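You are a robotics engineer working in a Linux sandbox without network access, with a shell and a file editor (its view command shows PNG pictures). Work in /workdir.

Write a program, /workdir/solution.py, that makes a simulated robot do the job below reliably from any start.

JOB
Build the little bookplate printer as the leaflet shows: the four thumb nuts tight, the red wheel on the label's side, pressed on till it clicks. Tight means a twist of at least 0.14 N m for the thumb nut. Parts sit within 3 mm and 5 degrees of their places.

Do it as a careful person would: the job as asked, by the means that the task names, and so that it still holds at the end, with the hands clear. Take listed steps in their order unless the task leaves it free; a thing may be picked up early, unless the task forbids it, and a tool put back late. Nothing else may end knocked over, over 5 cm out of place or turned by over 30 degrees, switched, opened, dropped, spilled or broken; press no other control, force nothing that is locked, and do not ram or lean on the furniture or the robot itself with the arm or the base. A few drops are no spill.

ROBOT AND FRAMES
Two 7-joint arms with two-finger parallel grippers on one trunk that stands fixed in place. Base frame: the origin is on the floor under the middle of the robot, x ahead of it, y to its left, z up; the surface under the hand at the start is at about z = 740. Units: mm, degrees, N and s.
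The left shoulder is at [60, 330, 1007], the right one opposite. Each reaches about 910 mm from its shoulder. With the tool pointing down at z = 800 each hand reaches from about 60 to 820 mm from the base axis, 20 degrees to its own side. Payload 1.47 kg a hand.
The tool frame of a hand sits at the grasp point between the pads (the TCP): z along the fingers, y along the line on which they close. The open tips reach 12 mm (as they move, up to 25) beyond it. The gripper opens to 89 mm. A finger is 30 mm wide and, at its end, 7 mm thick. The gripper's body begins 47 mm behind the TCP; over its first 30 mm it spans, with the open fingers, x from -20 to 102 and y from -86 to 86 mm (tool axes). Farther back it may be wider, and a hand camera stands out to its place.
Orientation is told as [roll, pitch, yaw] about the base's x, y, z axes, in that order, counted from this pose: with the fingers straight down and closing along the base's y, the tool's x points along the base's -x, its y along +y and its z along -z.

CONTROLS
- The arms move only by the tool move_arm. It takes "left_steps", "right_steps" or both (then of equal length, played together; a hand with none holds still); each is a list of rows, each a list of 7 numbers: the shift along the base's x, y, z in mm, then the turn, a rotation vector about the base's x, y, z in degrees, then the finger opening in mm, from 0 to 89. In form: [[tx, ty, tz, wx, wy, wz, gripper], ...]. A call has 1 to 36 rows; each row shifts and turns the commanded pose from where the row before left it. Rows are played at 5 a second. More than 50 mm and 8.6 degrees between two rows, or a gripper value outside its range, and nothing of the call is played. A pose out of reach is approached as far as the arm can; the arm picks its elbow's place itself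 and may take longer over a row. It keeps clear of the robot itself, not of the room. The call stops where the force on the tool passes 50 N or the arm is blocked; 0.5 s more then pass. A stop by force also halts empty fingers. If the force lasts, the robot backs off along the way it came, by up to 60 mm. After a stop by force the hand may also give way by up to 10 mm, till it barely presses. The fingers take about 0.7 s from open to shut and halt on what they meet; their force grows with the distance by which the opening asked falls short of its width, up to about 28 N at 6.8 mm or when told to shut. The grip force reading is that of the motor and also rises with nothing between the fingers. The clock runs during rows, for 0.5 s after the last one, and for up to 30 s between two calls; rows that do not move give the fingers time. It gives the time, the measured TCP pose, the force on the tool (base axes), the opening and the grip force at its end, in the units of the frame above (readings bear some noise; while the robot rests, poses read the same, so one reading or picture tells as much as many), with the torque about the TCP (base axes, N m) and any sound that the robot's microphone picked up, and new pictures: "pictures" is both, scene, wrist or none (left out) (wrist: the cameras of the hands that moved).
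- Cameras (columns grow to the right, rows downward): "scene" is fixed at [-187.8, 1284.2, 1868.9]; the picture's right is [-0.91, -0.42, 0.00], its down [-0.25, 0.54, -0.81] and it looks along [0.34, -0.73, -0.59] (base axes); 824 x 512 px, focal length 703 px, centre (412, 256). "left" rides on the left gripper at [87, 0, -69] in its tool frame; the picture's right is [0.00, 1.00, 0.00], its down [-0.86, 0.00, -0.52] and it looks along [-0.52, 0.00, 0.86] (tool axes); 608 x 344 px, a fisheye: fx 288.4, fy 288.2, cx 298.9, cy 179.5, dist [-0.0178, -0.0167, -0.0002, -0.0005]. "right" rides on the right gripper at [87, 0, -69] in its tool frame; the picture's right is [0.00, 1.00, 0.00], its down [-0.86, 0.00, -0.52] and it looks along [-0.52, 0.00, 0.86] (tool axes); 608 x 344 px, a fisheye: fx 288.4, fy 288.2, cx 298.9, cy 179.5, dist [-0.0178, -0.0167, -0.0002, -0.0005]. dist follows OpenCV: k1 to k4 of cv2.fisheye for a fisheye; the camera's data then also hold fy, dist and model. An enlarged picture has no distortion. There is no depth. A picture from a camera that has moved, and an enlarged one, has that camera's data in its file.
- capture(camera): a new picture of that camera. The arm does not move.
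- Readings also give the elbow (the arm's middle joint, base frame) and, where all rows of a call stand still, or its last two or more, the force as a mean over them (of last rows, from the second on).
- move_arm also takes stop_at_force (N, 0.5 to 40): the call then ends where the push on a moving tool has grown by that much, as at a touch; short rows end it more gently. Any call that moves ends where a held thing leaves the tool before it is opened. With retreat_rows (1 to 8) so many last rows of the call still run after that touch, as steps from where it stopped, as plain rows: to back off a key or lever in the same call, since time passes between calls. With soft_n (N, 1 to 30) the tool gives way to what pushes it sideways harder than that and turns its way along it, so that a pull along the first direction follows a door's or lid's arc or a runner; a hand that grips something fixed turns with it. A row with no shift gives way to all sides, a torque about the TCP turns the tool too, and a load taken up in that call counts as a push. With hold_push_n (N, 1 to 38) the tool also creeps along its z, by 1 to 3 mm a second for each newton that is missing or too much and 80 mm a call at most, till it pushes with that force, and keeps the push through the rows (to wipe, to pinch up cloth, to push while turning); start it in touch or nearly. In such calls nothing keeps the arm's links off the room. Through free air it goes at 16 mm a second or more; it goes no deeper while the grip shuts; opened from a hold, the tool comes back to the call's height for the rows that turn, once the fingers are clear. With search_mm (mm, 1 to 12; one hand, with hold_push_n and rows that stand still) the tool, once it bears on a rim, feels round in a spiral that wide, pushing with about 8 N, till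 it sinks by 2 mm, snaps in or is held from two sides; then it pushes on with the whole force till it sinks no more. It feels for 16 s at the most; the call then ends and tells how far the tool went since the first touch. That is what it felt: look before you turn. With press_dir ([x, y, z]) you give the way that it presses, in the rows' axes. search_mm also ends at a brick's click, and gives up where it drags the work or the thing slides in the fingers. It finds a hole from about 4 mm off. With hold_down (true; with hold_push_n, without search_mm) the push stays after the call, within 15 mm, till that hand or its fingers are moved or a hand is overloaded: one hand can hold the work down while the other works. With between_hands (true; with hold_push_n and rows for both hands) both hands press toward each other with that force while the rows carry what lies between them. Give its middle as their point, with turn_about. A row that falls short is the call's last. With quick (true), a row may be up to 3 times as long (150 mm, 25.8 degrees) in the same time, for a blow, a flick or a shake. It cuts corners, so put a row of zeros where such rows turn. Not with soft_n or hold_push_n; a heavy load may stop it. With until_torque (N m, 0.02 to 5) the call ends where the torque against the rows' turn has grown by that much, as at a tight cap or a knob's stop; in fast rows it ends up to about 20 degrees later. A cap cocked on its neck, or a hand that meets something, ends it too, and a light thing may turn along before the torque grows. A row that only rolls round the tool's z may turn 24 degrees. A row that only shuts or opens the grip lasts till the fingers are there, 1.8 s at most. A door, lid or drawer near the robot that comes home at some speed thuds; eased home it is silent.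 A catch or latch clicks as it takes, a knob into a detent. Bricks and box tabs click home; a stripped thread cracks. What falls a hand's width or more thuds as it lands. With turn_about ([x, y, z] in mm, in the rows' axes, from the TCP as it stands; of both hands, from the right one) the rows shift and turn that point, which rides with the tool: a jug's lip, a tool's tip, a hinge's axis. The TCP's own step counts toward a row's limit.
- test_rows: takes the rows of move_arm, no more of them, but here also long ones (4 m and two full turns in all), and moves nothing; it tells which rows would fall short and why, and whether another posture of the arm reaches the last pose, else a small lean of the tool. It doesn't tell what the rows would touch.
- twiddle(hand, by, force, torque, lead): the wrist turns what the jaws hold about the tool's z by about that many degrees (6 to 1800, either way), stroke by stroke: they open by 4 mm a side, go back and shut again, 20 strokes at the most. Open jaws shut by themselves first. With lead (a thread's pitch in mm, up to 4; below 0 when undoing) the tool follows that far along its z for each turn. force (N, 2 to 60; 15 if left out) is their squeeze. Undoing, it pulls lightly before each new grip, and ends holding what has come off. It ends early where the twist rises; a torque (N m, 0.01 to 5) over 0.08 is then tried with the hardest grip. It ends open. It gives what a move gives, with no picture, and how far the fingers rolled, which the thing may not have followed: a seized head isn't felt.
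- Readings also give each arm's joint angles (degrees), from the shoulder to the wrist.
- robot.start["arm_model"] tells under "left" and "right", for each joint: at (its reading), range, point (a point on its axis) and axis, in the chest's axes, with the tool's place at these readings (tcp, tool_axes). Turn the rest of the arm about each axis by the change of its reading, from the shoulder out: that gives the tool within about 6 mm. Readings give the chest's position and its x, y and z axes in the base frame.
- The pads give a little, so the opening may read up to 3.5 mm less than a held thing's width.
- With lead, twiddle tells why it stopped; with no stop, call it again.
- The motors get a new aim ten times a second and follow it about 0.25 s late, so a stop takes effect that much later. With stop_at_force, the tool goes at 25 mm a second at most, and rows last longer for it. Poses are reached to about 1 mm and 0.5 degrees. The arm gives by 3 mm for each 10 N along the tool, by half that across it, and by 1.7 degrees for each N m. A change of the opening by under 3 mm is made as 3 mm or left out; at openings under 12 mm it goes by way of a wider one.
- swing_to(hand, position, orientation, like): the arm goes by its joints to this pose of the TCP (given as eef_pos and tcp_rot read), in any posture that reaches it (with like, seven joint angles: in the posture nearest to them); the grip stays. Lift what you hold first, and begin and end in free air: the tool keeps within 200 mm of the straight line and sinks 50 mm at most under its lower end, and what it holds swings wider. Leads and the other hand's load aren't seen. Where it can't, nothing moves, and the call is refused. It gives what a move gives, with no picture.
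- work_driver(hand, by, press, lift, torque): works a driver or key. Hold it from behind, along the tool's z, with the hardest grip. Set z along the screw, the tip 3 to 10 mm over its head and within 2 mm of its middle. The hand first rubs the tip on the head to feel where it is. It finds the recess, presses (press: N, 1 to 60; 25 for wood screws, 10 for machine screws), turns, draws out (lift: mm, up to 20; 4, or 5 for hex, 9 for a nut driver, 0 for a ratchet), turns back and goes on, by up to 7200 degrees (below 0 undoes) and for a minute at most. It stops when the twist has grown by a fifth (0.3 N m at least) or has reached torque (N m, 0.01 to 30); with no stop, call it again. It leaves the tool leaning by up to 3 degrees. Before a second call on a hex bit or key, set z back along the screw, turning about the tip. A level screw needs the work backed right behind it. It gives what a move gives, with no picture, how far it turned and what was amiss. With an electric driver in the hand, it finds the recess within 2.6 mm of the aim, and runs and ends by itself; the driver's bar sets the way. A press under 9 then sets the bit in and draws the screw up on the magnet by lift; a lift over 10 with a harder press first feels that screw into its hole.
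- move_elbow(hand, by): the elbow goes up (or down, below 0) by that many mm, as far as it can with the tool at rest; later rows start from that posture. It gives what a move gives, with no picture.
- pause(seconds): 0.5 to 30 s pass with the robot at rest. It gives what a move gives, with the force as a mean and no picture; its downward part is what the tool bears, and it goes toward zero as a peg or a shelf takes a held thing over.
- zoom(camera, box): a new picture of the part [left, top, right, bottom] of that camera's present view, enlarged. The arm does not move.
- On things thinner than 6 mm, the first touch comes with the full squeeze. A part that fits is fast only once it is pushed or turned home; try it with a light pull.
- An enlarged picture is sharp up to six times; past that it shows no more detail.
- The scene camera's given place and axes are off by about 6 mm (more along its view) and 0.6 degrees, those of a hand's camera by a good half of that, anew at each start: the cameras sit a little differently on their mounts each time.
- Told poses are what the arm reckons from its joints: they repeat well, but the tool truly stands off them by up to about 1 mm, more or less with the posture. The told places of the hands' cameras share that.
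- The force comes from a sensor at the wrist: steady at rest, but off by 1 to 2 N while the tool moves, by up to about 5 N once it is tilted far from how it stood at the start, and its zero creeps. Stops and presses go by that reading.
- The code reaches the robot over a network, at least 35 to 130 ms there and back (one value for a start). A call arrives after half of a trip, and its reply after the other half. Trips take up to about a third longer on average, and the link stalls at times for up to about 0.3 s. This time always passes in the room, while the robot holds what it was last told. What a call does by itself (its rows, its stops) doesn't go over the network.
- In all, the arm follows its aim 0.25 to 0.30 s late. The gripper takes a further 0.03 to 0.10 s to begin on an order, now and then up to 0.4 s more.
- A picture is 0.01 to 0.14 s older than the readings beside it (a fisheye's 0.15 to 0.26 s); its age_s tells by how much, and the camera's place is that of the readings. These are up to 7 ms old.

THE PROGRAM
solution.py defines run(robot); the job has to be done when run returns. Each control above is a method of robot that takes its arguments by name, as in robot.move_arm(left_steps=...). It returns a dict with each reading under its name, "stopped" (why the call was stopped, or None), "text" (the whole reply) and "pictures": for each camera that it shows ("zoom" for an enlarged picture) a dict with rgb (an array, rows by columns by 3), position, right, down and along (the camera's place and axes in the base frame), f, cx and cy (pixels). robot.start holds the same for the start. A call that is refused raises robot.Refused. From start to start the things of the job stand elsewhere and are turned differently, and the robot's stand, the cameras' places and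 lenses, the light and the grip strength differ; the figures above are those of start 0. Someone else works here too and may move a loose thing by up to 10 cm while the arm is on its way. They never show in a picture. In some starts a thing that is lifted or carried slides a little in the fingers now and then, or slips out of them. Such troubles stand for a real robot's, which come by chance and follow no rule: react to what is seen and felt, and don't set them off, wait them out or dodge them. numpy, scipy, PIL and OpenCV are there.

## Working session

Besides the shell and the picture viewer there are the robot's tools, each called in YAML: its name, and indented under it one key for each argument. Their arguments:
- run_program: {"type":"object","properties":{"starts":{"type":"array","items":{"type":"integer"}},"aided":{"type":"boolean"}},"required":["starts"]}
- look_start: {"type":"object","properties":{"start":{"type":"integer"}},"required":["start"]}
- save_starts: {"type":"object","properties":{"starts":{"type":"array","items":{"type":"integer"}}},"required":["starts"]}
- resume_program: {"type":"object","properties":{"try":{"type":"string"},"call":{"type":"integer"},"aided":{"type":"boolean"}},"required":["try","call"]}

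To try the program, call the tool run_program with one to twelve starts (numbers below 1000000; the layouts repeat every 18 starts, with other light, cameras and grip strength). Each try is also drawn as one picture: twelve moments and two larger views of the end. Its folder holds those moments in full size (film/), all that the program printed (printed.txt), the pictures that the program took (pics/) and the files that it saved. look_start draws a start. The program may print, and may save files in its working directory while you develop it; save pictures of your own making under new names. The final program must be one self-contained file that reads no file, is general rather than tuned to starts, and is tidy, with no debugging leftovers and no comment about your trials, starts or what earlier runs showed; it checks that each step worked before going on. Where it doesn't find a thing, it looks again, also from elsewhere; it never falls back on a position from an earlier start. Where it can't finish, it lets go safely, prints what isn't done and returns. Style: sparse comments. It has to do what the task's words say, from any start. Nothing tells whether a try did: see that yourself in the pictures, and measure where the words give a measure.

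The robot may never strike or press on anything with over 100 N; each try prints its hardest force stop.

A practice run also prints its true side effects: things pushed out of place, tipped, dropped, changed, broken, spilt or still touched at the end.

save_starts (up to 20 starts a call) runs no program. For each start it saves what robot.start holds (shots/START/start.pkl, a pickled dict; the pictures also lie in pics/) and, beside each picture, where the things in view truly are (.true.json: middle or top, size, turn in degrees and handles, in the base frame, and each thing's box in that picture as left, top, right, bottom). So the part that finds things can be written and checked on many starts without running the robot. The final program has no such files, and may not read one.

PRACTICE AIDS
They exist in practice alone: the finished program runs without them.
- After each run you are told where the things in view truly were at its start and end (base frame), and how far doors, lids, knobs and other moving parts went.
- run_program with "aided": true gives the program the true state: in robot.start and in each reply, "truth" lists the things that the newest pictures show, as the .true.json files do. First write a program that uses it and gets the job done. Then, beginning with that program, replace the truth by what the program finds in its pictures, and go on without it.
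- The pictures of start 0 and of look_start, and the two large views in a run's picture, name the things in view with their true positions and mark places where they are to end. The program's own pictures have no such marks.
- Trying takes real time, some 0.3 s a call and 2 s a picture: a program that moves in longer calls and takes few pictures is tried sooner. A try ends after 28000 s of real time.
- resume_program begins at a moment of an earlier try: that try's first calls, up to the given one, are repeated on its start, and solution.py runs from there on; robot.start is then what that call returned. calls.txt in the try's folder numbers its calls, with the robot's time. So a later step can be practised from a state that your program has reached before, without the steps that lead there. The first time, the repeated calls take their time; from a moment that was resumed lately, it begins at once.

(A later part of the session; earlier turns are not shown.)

run_program:
  starts: [9009,9010,9011,9012,9013,9014,9015,9016,9017]
  aided: false

```text
start 9009: the program ran to its end; ended at 1491 s after 473 calls; force stops 0; side effects: none; picture: runs/039_start9009/film.png
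truly, at the start (base frame, mm): printer base middle [490.0, -35.0, 805.0], turned 89.0 degrees; lower bearing middle [442.0, 334.0, 760.0], turned 100.0 degrees; lower bearing middle [339.0, 410.0, 760.0], turned -34.0 degrees; side block middle [517.0, 387.0, 772.0], turned 73.0 degrees; side block middle [470.0, 175.0, 772.0], turned -90.0 degrees; bearing cap middle [357.0, 88.0, 757.0], turned 180.0 degrees; bearing cap middle [405.0, 175.0, 757.0], turned -90.0 degrees; short roller middle [500.0, -250.0, 767.0], turned -90.0 degrees; long roller middle [487.0, -175.0, 767.0], turned -90.0 degrees; bed plate middle [345.0, -270.0, 761.0], turned -90.0 degrees; felt pad middle [338.0, -10.0, 759.0], turned -90.0 degrees; thumb nut middle [414.0, 257.0, 755.0], turned 99.0 degrees; thumb nut middle [370.0, 270.0, 755.0], turned -21.0 degrees; thumb nut middle [355.0, 135.0, 755.0], turned -146.0 degrees; thumb nut middle [518.0, 175.0, 755.0], turned 23.0 degrees; hand wheel middle [527.0, -431.0, 763.0], turned 133.0 degrees
truly, at the end (base frame, mm): printer base middle [446.0, -35.0, 805.0], turned 90.0 degrees; lower bearing middle [403.0, -35.0, 774.0], turned 90.0 degrees; lower bearing middle [488.0, -34.0, 774.0], turned -90.0 degrees; side block middle [490.0, -35.0, 808.0], turned -90.0 degrees; side block middle [402.0, -35.0, 808.0], turned -90.0 degrees; bearing cap middle [402.0, -35.0, 839.0], turned 90.0 degrees; bearing cap middle [490.0, -35.0, 839.0], turned -90.0 degrees; short roller middle [447.0, -35.0, 784.0], turned -90.0 degrees; long roller middle [456.0, -35.0, 830.0], turned 90.0 degrees; bed plate middle [446.0, -36.0, 805.0], turned -90.0 degrees; felt pad middle [446.0, -35.0, 811.0], turned -90.0 degrees; thumb nut middle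 [489.0, -4.0, 854.0], turned 61.0 degrees; thumb nut middle [403.0, -5.0, 854.0], turned -34.0 degrees; thumb nut middle [403.0, -65.0, 854.0], turned -159.0 degrees; thumb nut middle [489.0, -64.0, 854.0], turned -81.0 degrees; hand wheel middle [521.0, -36.0, 830.0], turned -90.0 degrees
Trouble: the block slipped out of the fingers
Trouble: the nut slipped out of the fingers
Trouble: the wheel is not where it was
The printer is built.

start 9010: the program ran to its end; ended at 1273 s after 389 calls; force stops 0; side effects: none; picture: runs/039_start9010/film.png
truly, at the start (base frame, mm): printer base middle [582.0, 129.0, 805.0], turned -90.0 degrees; lower bearing middle [623.0, 288.0, 760.0], turned -45.0 degrees; lower bearing middle [502.0, 434.0, 760.0], turned -90.0 degrees; side block middle [624.0, 424.0, 772.0], turned 65.0 degrees; side block middle [567.0, 314.0, 772.0], turned -90.0 degrees; bearing cap middle [567.0, 434.0, 757.0], turned -90.0 degrees; bearing cap middle [477.0, 281.0, 757.0], turned -84.0 degrees; short roller middle [597.0, -111.0, 767.0], turned -90.0 degrees; long roller middle [585.0, -36.0, 767.0], turned -90.0 degrees; bed plate middle [442.0, -131.0, 761.0], turned -90.0 degrees; felt pad middle [435.0, 129.0, 759.0], turned -90.0 degrees; thumb nut middle [436.0, 541.0, 755.0], turned -169.0 degrees; thumb nut middle [393.0, 273.0, 755.0], turned 179.0 degrees; thumb nut middle [483.0, 524.0, 755.0], turned 53.0 degrees; thumb nut middle [380.0, 360.0, 751.0], turned 33.0 degrees; hand wheel middle [647.0, -217.0, 763.0], turned 157.0 degrees
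truly, at the end (base frame, mm): printer base middle [582.0, 130.0, 805.0], turned -90.0 degrees; lower bearing middle [539.0, 129.0, 774.0], turned 90.0 degrees; lower bearing middle [625.0, 129.0, 774.0], turned 91.0 degrees; side block middle [626.0, 130.0, 808.0], turned -90.0 degrees; side block middle [540.0, 130.0, 808.0], turned 90.0 degrees; bearing cap middle [626.0, 130.0, 839.0], turned 90.0 degrees; bearing cap middle [539.0, 130.0, 839.0], turned -90.0 degrees; short roller middle [583.0, 130.0, 784.0], turned -90.0 degrees; long roller middle [572.0, 130.0, 830.0], turned -90.0 degrees; bed plate middle [583.0, 129.0, 805.0], turned -90.0 degrees; felt pad middle [583.0, 130.0, 811.0], turned -90.0 degrees; thumb nut middle [539.0, 100.0, 854.0], turned 141.0 degrees; thumb nut middle [625.0, 100.0, 854.0], turned 162.0 degrees; thumb nut middle [625.0, 160.0, 854.0], turned 8.0 degrees; thumb nut middle [539.0, 160.0, 854.0], turned 7.0 degrees; hand wheel middle [507.0, 130.0, 830.0], turned -90.0 degrees
Trouble: the fingers missed the bearing
Trouble: the nut slipped out of the fingers
The printer is built.

start 9011: the program ran to its end; ended at 1259 s after 379 calls; force stops 0; side effects: none; picture: runs/039_start9011/film.png
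truly, at the start (base frame, mm): printer base middle [585.0, -10.0, 805.0], turned -90.0 degrees; lower bearing middle [484.0, 239.0, 760.0], turned -43.0 degrees; lower bearing middle [547.0, 399.0, 760.0], turned 155.0 degrees; side block middle [601.0, 309.0, 772.0], turned -76.0 degrees; side block middle [555.0, 169.0, 772.0], turned -79.0 degrees; bearing cap middle [451.0, 307.0, 757.0], turned -8.0 degrees; bearing cap middle [373.0, 233.0, 748.0], turned 93.0 degrees; short roller middle [600.0, -250.0, 767.0], turned -90.0 degrees; long roller middle [587.0, -175.0, 767.0], turned -90.0 degrees; bed plate middle [445.0, -270.0, 761.0], turned -90.0 degrees; felt pad middle [438.0, -10.0, 759.0], turned -90.0 degrees; thumb nut middle [403.0, 353.0, 755.0], turned 177.0 degrees; thumb nut middle [448.0, 102.0, 755.0], turned -160.0 degrees; thumb nut middle [378.0, 115.0, 752.0], turned -95.0 degrees; thumb nut middle [528.0, 309.0, 755.0], turned -31.0 degrees; hand wheel middle [602.0, -422.0, 763.0], turned 92.0 degrees
truly, at the end (base frame, mm): printer base middle [586.0, -10.0, 805.0], turned -90.0 degrees; lower bearing middle [629.0, -10.0, 774.0], turned -91.0 degrees; lower bearing middle [543.0, -9.0, 774.0], turned 90.0 degrees; side block middle [543.0, -9.0, 808.0], turned -90.0 degrees; side block middle [630.0, -9.0, 808.0], turned -90.0 degrees; bearing cap middle [630.0, -9.0, 839.0], turned -90.0 degrees; bearing cap middle [543.0, -9.0, 839.0], turned 90.0 degrees; short roller middle [586.0, -9.0, 784.0], turned -90.0 degrees; long roller middle [576.0, -8.0, 830.0], turned -90.0 degrees; bed plate middle [586.0, -9.0, 805.0], turned -90.0 degrees; felt pad middle [587.0, -10.0, 811.0], turned -90.0 degrees; thumb nut middle [543.0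, -39.0, 854.0], turned 147.0 degrees; thumb nut middle [629.0, -40.0, 854.0], turned -160.0 degrees; thumb nut middle [543.0, 21.0, 854.0], turned 97.0 degrees; thumb nut middle [629.0, 20.0, 854.0], turned -54.0 degrees; hand wheel middle [511.0, -8.0, 830.0], turned -90.0 degrees
Trouble: the fingers missed the nut
The printer is built.

start 9012: the program ran to its end; ended at 1383 s after 432 calls; force stops 0; side effects: none; picture: runs/039_start9012/film.png
truly, at the start (base frame, mm): printer base middle [685.0, 40.0, 805.0], turned -90.0 degrees; lower bearing middle [740.0, 283.0, 760.0], turned 108.0 degrees; lower bearing middle [725.0, 403.0, 760.0], turned 173.0 degrees; side block middle [519.0, 332.0, 772.0], turned 172.0 degrees; side block middle [571.0, 135.0, 772.0], turned 158.0 degrees; bearing cap middle [658.0, 394.0, 757.0], turned -94.0 degrees; bearing cap middle [528.0, 482.0, 754.0], turned 151.0 degrees; short roller middle [700.0, -200.0, 767.0], turned -90.0 degrees; long roller middle [687.0, -125.0, 767.0], turned -90.0 degrees; bed plate middle [545.0, -220.0, 761.0], turned -90.0 degrees; felt pad middle [538.0, 40.0, 759.0], turned -90.0 degrees; thumb nut middle [625.0, 280.0, 755.0], turned 16.0 degrees; thumb nut middle [629.0, 192.0, 755.0], turned 2.0 degrees; thumb nut middle [672.0, 242.0, 755.0], turned -124.0 degrees; thumb nut middle [540.0, 424.0, 755.0], turned 179.0 degrees; hand wheel middle [713.0, -263.0, 763.0], turned -168.0 degrees
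truly, at the end (base frame, mm): printer base middle [647.0, 57.0, 805.0], turned -90.0 degrees; lower bearing middle [690.0, 56.0, 774.0], turned 90.0 degrees; lower bearing middle [605.0, 57.0, 774.0], turned 89.0 degrees; side block middle [691.0, 57.0, 808.0], turned 90.0 degrees; side block middle [605.0, 58.0, 808.0], turned -91.0 degrees; bearing cap middle [691.0, 57.0, 839.0], turned 90.0 degrees; bearing cap middle [604.0, 58.0, 839.0], turned 89.0 degrees; short roller middle [649.0, 57.0, 784.0], turned -91.0 degrees; long roller middle [637.0, 58.0, 830.0], turned -91.0 degrees; bed plate middle [647.0, 57.0, 805.0], turned -90.0 degrees; felt pad middle [647.0, 56.0, 811.0], turned -90.0 degrees; thumb nut middle [690.0, 87.0, 854.0], turned 9.0 degrees; thumb nut middle [604.0, 87.0, 854.0], turned -103.0 degrees; thumb nut middle [604.0, 27.0, 854.0], turned -153.0 degrees; thumb nut middle [690.0, 27.0, 854.0], turned 143.0 degrees; hand wheel middle [572.0, 59.0, 830.0], turned -91.0 degrees
Trouble: the wheel is not where it was
The printer is built.

start 9013: the program ran to its end; ended at 1503 s after 502 calls; force stops 0; side effects: none; picture: runs/039_start9013/film.png
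truly, at the start (base frame, mm): printer base middle [585.0, 90.0, 805.0], turned -90.0 degrees; lower bearing middle [385.0, 443.0, 759.0], turned 116.0 degrees; lower bearing middle [530.0, 517.0, 760.0], turned 175.0 degrees; side block middle [571.0, 464.0, 772.0], turned -180.0 degrees; side block middle [462.0, 183.0, 772.0], turned 18.0 degrees; bearing cap middle [568.0, 341.0, 757.0], turned -5.0 degrees; bearing cap middle [459.0, 373.0, 757.0], turned 102.0 degrees; short roller middle [600.0, -150.0, 767.0], turned -90.0 degrees; long roller middle [587.0, -75.0, 767.0], turned -90.0 degrees; bed plate middle [445.0, -170.0, 761.0], turned -90.0 degrees; felt pad middle [438.0, 90.0, 759.0], turned -90.0 degrees; thumb nut middle [403.0, 348.0, 755.0], turned -46.0 degrees; thumb nut middle [623.0, 412.0, 755.0], turned -131.0 degrees; thumb nut middle [428.0, 529.0, 748.0], turned -104.0 degrees; thumb nut middle [461.0, 289.0, 755.0], turned 125.0 degrees; hand wheel middle [665.0, -228.0, 763.0], turned 53.0 degrees
truly, at the end (base frame, mm): printer base middle [585.0, 90.0, 805.0], turned -90.0 degrees; lower bearing middle [542.0, 90.0, 774.0], turned -90.0 degrees; lower bearing middle [628.0, 90.0, 774.0], turned 91.0 degrees; side block middle [629.0, 90.0, 808.0], turned 90.0 degrees; side block middle [543.0, 90.0, 808.0], turned 90.0 degrees; bearing cap middle [629.0, 90.0, 839.0], turned -90.0 degrees; bearing cap middle [542.0, 90.0, 839.0], turned 90.0 degrees; short roller middle [586.0, 91.0, 784.0], turned -90.0 degrees; long roller middle [575.0, 91.0, 830.0], turned -90.0 degrees; bed plate middle [584.0, 90.0, 805.0], turned -90.0 degrees; felt pad middle [585.0, 91.0, 811.0], turned -90.0 degrees; thumb nut middle [542.0,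 60.0, 854.0], turned -76.0 degrees; thumb nut middle [628.0, 60.0, 854.0], turned 97.0 degrees; thumb nut middle [542.0, 120.0, 854.0], turned -178.0 degrees; thumb nut middle [628.0, 120.0, 854.0], turned 109.0 degrees; hand wheel middle [510.0, 91.0, 830.0], turned 90.0 degrees
Trouble: the bearing slipped out of the fingers
Trouble: the plate slipped out of the fingers
Trouble: the plate slipped out of the fingers
Trouble: the felt is not where it was
Trouble: the nut slipped out of the fingers
The printer is built.

start 9014: the program ran to its end; ended at 1402 s after 414 calls; force stops 0; side effects: none; picture: runs/039_start9014/film.png
truly, at the start (base frame, mm): printer base middle [585.0, 40.0, 805.0], turned -90.0 degrees; lower bearing middle [535.0, 360.0, 760.0], turned 94.0 degrees; lower bearing middle [396.0, 391.0, 760.0], turned -86.0 degrees; side block middle [530.0, 268.0, 772.0], turned -44.0 degrees; side block middle [598.0, 299.0, 772.0], turned -80.0 degrees; bearing cap middle [574.0, 456.0, 757.0], turned -85.0 degrees; bearing cap middle [488.0, 151.0, 757.0], turned -86.0 degrees; short roller middle [600.0, -200.0, 767.0], turned -90.0 degrees; long roller middle [587.0, -125.0, 767.0], turned -90.0 degrees; bed plate middle [445.0, -220.0, 761.0], turned -90.0 degrees; felt pad middle [438.0, 40.0, 759.0], turned -90.0 degrees; thumb nut middle [635.0, 225.0, 755.0], turned -61.0 degrees; thumb nut middle [441.0, 167.0, 755.0], turned -76.0 degrees; thumb nut middle [374.0, 274.0, 746.0], turned -177.0 degrees; thumb nut middle [382.0, 196.0, 751.0], turned -65.0 degrees; hand wheel middle [617.0, -382.0, 763.0], turned 163.0 degrees
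truly, at the end (base frame, mm): printer base middle [586.0, 41.0, 805.0], turned -90.0 degrees; lower bearing middle [543.0, 41.0, 774.0], turned -91.0 degrees; lower bearing middle [629.0, 41.0, 774.0], turned 90.0 degrees; side block middle [630.0, 41.0, 808.0], turned -90.0 degrees; side block middle [543.0, 42.0, 808.0], turned -90.0 degrees; bearing cap middle [543.0, 41.0, 839.0], turned 90.0 degrees; bearing cap middle [630.0, 41.0, 839.0], turned -90.0 degrees; short roller middle [586.0, 41.0, 784.0], turned -90.0 degrees; long roller middle [576.0, 42.0, 830.0], turned -90.0 degrees; bed plate middle [586.0, 41.0, 805.0], turned -90.0 degrees; felt pad middle [586.0, 41.0, 811.0], turned -90.0 degrees; thumb nut middle [543.0, 11.0, 854.0], turned -7.0 degrees; thumb nut middle [629.0, 71.0, 854.0], turned -58.0 degrees; thumb nut middle [543.0, 71.0, 854.0], turned 34.0 degrees; thumb nut middle [629.0, 11.0, 854.0], turned -97.0 degrees; hand wheel middle [511.0, 42.0, 830.0], turned -90.0 degrees
Trouble: the bearing slipped out of the fingers
Trouble: the fingers missed the nut
The printer is built.

start 9015: the program ran to its end; ended at 1353 s after 395 calls; force stops 0; side effects: none; picture: runs/039_start9015/film.png
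truly, at the start (base frame, mm): printer base middle [685.0, -60.0, 805.0], turned -90.0 degrees; lower bearing middle [735.0, 125.0, 760.0], turned -90.0 degrees; lower bearing middle [621.0, 178.0, 760.0], turned -63.0 degrees; side block middle [712.0, 234.0, 772.0], turned -137.0 degrees; side block middle [670.0, 125.0, 772.0], turned -90.0 degrees; bearing cap middle [529.0, 258.0, 757.0], turned 86.0 degrees; bearing cap middle [628.0, 345.0, 757.0], turned -104.0 degrees; short roller middle [700.0, -300.0, 767.0], turned -90.0 degrees; long roller middle [687.0, -225.0, 767.0], turned -90.0 degrees; bed plate middle [545.0, -320.0, 761.0], turned -90.0 degrees; felt pad middle [538.0, -60.0, 759.0], turned -90.0 degrees; thumb nut middle [695.0, 344.0, 755.0], turned -19.0 degrees; thumb nut middle [525.0, 352.0, 755.0], turned -111.0 degrees; thumb nut middle [622.0, 104.0, 755.0], turned -3.0 degrees; thumb nut middle [577.0, 336.0, 755.0], turned 53.0 degrees; hand wheel middle [663.0, -399.0, 763.0], turned -44.0 degrees
truly, at the end (base frame, mm): printer base middle [646.0, -75.0, 805.0], turned -90.0 degrees; lower bearing middle [602.0, -75.0, 774.0], turned -89.0 degrees; lower bearing middle [688.0, -75.0, 774.0], turned 90.0 degrees; side block middle [602.0, -76.0, 808.0], turned 90.0 degrees; side block middle [689.0, -75.0, 808.0], turned -90.0 degrees; bearing cap middle [689.0, -75.0, 839.0], turned 90.0 degrees; bearing cap middle [603.0, -76.0, 839.0], turned 91.0 degrees; short roller middle [647.0, -75.0, 784.0], turned -90.0 degrees; long roller middle [636.0, -75.0, 830.0], turned -90.0 degrees; bed plate middle [645.0, -76.0, 805.0], turned 90.0 degrees; felt pad middle [645.0, -74.0, 811.0], turned -90.0 degrees; thumb nut middle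 [689.0, -105.0, 854.0], turned 51.0 degrees; thumb nut middle [603.0, -45.0, 854.0], turned -141.0 degrees; thumb nut middle [689.0, -45.0, 854.0], turned -17.0 degrees; thumb nut middle [603.0, -105.0, 854.0], turned 24.0 degrees; hand wheel middle [571.0, -76.0, 830.0], turned 90.0 degrees
The printer is built.

start 9016: the program ran to its end; ended at 1207 s after 334 calls; force stops 0; side effects: none; picture: runs/039_start9016/film.png
truly, at the start (base frame, mm): printer base middle [635.0, 90.0, 805.0], turned -90.0 degrees; lower bearing middle [554.0, 399.0, 760.0], turned 116.0 degrees; lower bearing middle [510.0, 228.0, 760.0], turned 93.0 degrees; side block middle [681.0, 493.0, 772.0], turned -100.0 degrees; side block middle [620.0, 275.0, 772.0], turned -90.0 degrees; bearing cap middle [683.0, 365.0, 757.0], turned -83.0 degrees; bearing cap middle [564.0, 247.0, 757.0], turned 54.0 degrees; short roller middle [650.0, -150.0, 767.0], turned -90.0 degrees; long roller middle [637.0, -75.0, 767.0], turned -90.0 degrees; bed plate middle [495.0, -170.0, 761.0], turned -90.0 degrees; felt pad middle [488.0, 90.0, 759.0], turned -90.0 degrees; thumb nut middle [578.0, 314.0, 755.0], turned 90.0 degrees; thumb nut middle [504.0, 519.0, 755.0], turned -68.0 degrees; thumb nut middle [528.0, 323.0, 755.0], turned 96.0 degrees; thumb nut middle [592.0, 475.0, 755.0], turned -168.0 degrees; hand wheel middle [600.0, -269.0, 763.0], turned 57.0 degrees
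truly, at the end (base frame, mm): printer base middle [635.0, 90.0, 805.0], turned -90.0 degrees; lower bearing middle [678.0, 91.0, 774.0], turned 90.0 degrees; lower bearing middle [592.0, 91.0, 774.0], turned 90.0 degrees; side block middle [592.0, 91.0, 808.0], turned 90.0 degrees; side block middle [679.0, 91.0, 808.0], turned -90.0 degrees; bearing cap middle [592.0, 91.0, 839.0], turned -90.0 degrees; bearing cap middle [679.0, 91.0, 839.0], turned -90.0 degrees; short roller middle [635.0, 90.0, 784.0], turned -90.0 degrees; long roller middle [625.0, 91.0, 830.0], turned -90.0 degrees; bed plate middle [635.0, 90.0, 805.0], turned -90.0 degrees; felt pad middle [636.0, 90.0, 811.0], turned -90.0 degrees; thumb nut middle [592.0, 60.0, 854.0], turned 59.0 degrees; thumb nut middle [678.0, 120.0, 854.0], turned -112.0 degrees; thumb nut middle [678.0, 60.0, 854.0], turned 83.0 degrees; thumb nut middle [592.0, 120.0, 854.0], turned 143.0 degrees; hand wheel middle [560.0, 91.0, 830.0], turned 90.0 degrees
The printer is built.

start 9017: the program ran to its end; ended at 1347 s after 361 calls; force stops 0; side effects: none; picture: runs/039_start9017/film.png
truly, at the start (base frame, mm): printer base middle [635.0, 90.0, 805.0], turned -90.0 degrees; lower bearing middle [685.0, 275.0, 760.0], turned -90.0 degrees; lower bearing middle [508.0, 423.0, 760.0], turned 163.0 degrees; side block middle [685.0, 395.0, 772.0], turned -90.0 degrees; side block middle [648.0, 300.0, 772.0], turned -90.0 degrees; bearing cap middle [621.0, 412.0, 757.0], turned -168.0 degrees; bearing cap middle [587.0, 309.0, 757.0], turned -95.0 degrees; short roller middle [650.0, -150.0, 767.0], turned -90.0 degrees; long roller middle [637.0, -75.0, 767.0], turned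 -90.0 degrees; bed plate middle [495.0, -170.0, 761.0], turned -90.0 degrees; felt pad middle [488.0, 90.0, 759.0], turned -90.0 degrees; thumb nut middle [503.0, 310.0, 755.0], turned -140.0 degrees; thumb nut middle [429.0, 430.0, 748.0], turned -138.0 degrees; thumb nut middle [511.0, 476.0, 755.0], turned -4.0 degrees; thumb nut middle [443.0, 299.0, 755.0], turned 139.0 degrees; hand wheel middle [685.0, -308.0, 763.0], turned 84.0 degrees
truly, at the end (base frame, mm): printer base middle [635.0, 90.0, 805.0], turned -90.0 degrees; lower bearing middle [592.0, 90.0, 774.0], turned 90.0 degrees; lower bearing middle [679.0, 90.0, 774.0], turned 90.0 degrees; side block middle [592.0, 91.0, 808.0], turned 90.0 degrees; side block middle [679.0, 91.0, 808.0], turned 90.0 degrees; bearing cap middle [679.0, 91.0, 839.0], turned 90.0 degrees; bearing cap middle [592.0, 91.0, 839.0], turned 90.0 degrees; short roller middle [636.0, 91.0, 784.0], turned -90.0 degrees; long roller middle [625.0, 91.0, 830.0], turned -90.0 degrees; bed plate middle [635.0, 90.0, 805.0], turned -90.0 degrees; felt pad middle [635.0, 91.0, 811.0], turned -91.0 degrees; thumb nut middle [678.0, 120.0, 854.0], turned -156.0 degrees; thumb nut middle [592.0, 120.0, 854.0], turned -156.0 degrees; thumb nut middle [678.0, 60.0, 854.0], turned -66.0 degrees; thumb nut middle [592.0, 60.0, 854.0], turned 109.0 degrees; hand wheel middle [560.0, 92.0, 830.0], turned -90.0 degrees
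The printer is built.
```

View /workdir/runs/038_start9002/film.png

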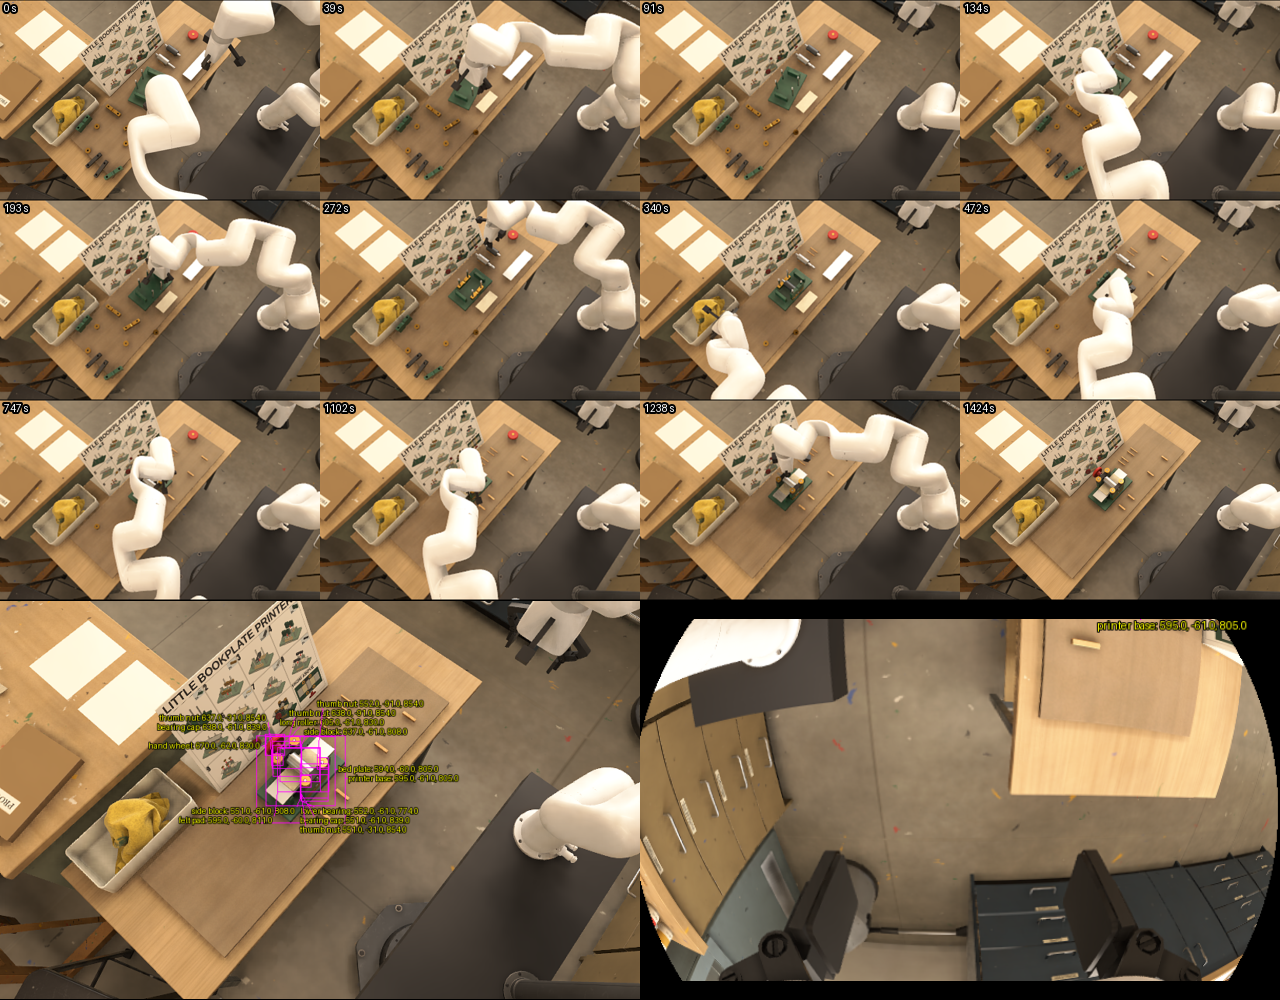

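View /workdir/runs/039_start9013/film.png

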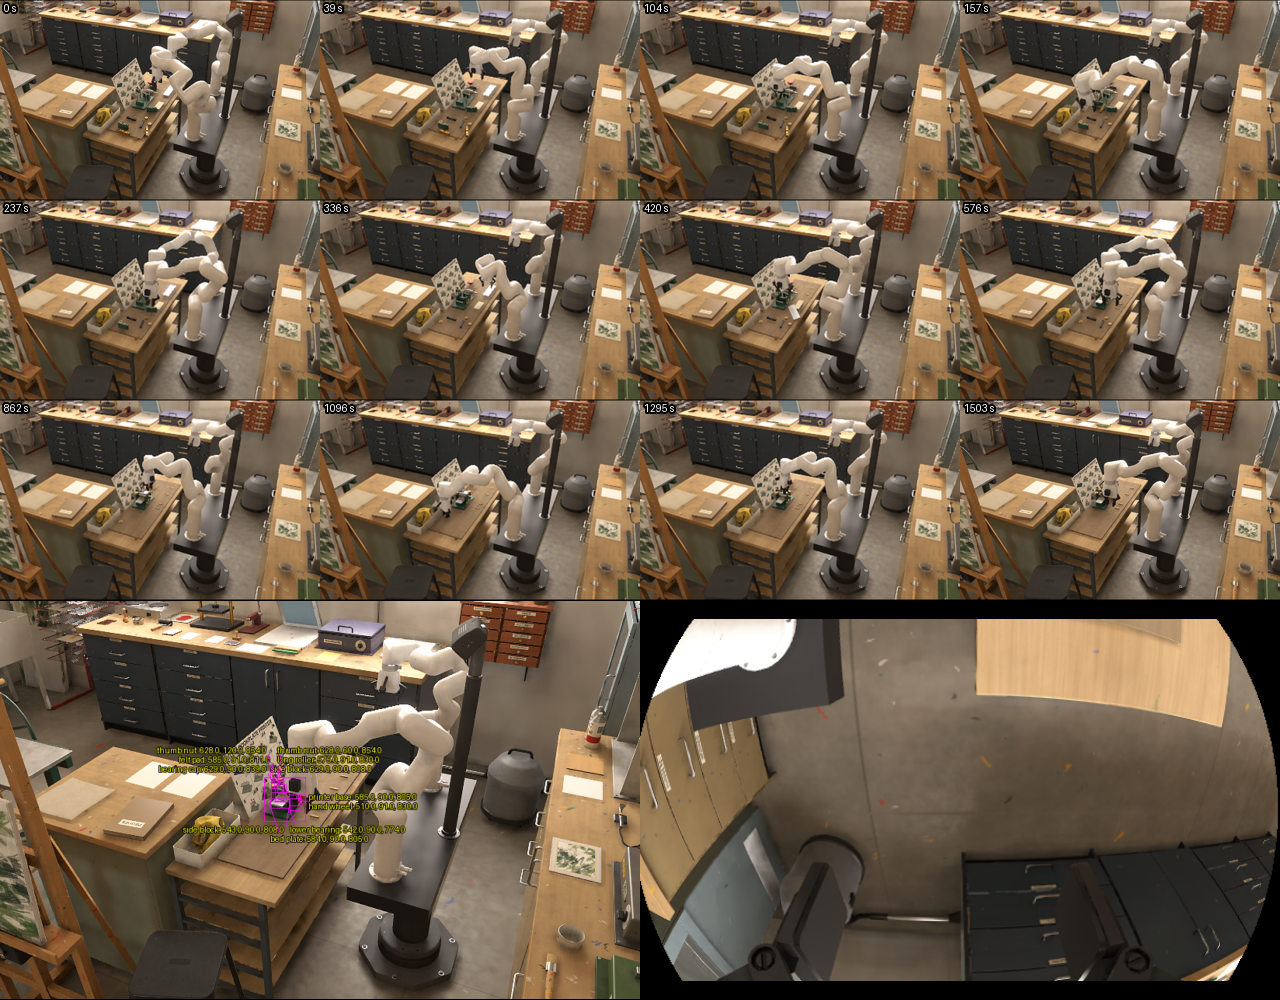

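```bash
cd /workdir && ls runs/039_start9013 && grep -n twiddle runs/039_start9013/calls.txt | cut -c1-260 | head -20; tail -12 runs/039_start9013/calls.txt | cut -c1-220; for d in runs/03[89]_start*; do echo $d $(grep -c twiddle $d/calls.txt) $(grep -c slipped $d/printed.txt) $(grep -c missed $d/printed.txt) $(grep -c "not where" $d/printed.txt); done; grep -n "open(\|import os\|truth\|#dev\|log(" solution.py | grep -v np.log
```

```text
calls.txt
film
film.png
pics
printed.txt
solution.py
372:372 758.3 s twiddle
374:374 818.4 s twiddle
376:376 843.4 s twiddle
390:390 927.7 s twiddle
392:392 988.6 s twiddle
394:394 1022.3 s twiddle
441:441 1168.4 s twiddle
443:443 1229.2 s twiddle
445:445 1254.6 s twiddle
471:471 1359.3 s twiddle
473:473 1420.2 s twiddle
475:475 1445.6 s twiddle
491 1481.3 s move_arm
492 1483.1 s move_arm
493 1483.9 s move_arm
494 1485.9 s move_arm
495 1487.7 s move_arm
496 1494.9 s move_arm
497 1495.0 s zoom
498 1495.4 s zoom
499 1497.3 s move_arm
500 1497.4 s zoom
501 1497.9 s zoom
502 1503.2 s move_arm
runs/038_start9000 12 1 0 1
runs/038_start9001 12 0 1 0
runs/038_start9002 12 0 0 0
runs/038_start9003 11 2 0 0
runs/038_start9004 12 0 0 0
runs/038_start9005 12 0 1 0
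runs/038_start9006 12 0 0 0
runs/038_start9007 12 1 1 0
runs/038_start9008 12 0 0 0
runs/039_start9009 12 2 0 1
runs/039_start9010 12 1 1 0
runs/039_start9011 12 0 1 0
runs/039_start9012 12 0 0 1
runs/039_start9013 12 4 0 1
runs/039_start9014 12 1 1 0
runs/039_start9015 12 0 0 0
runs/039_start9016 12 0 0 0
runs/039_start9017 12 0 0 0
```

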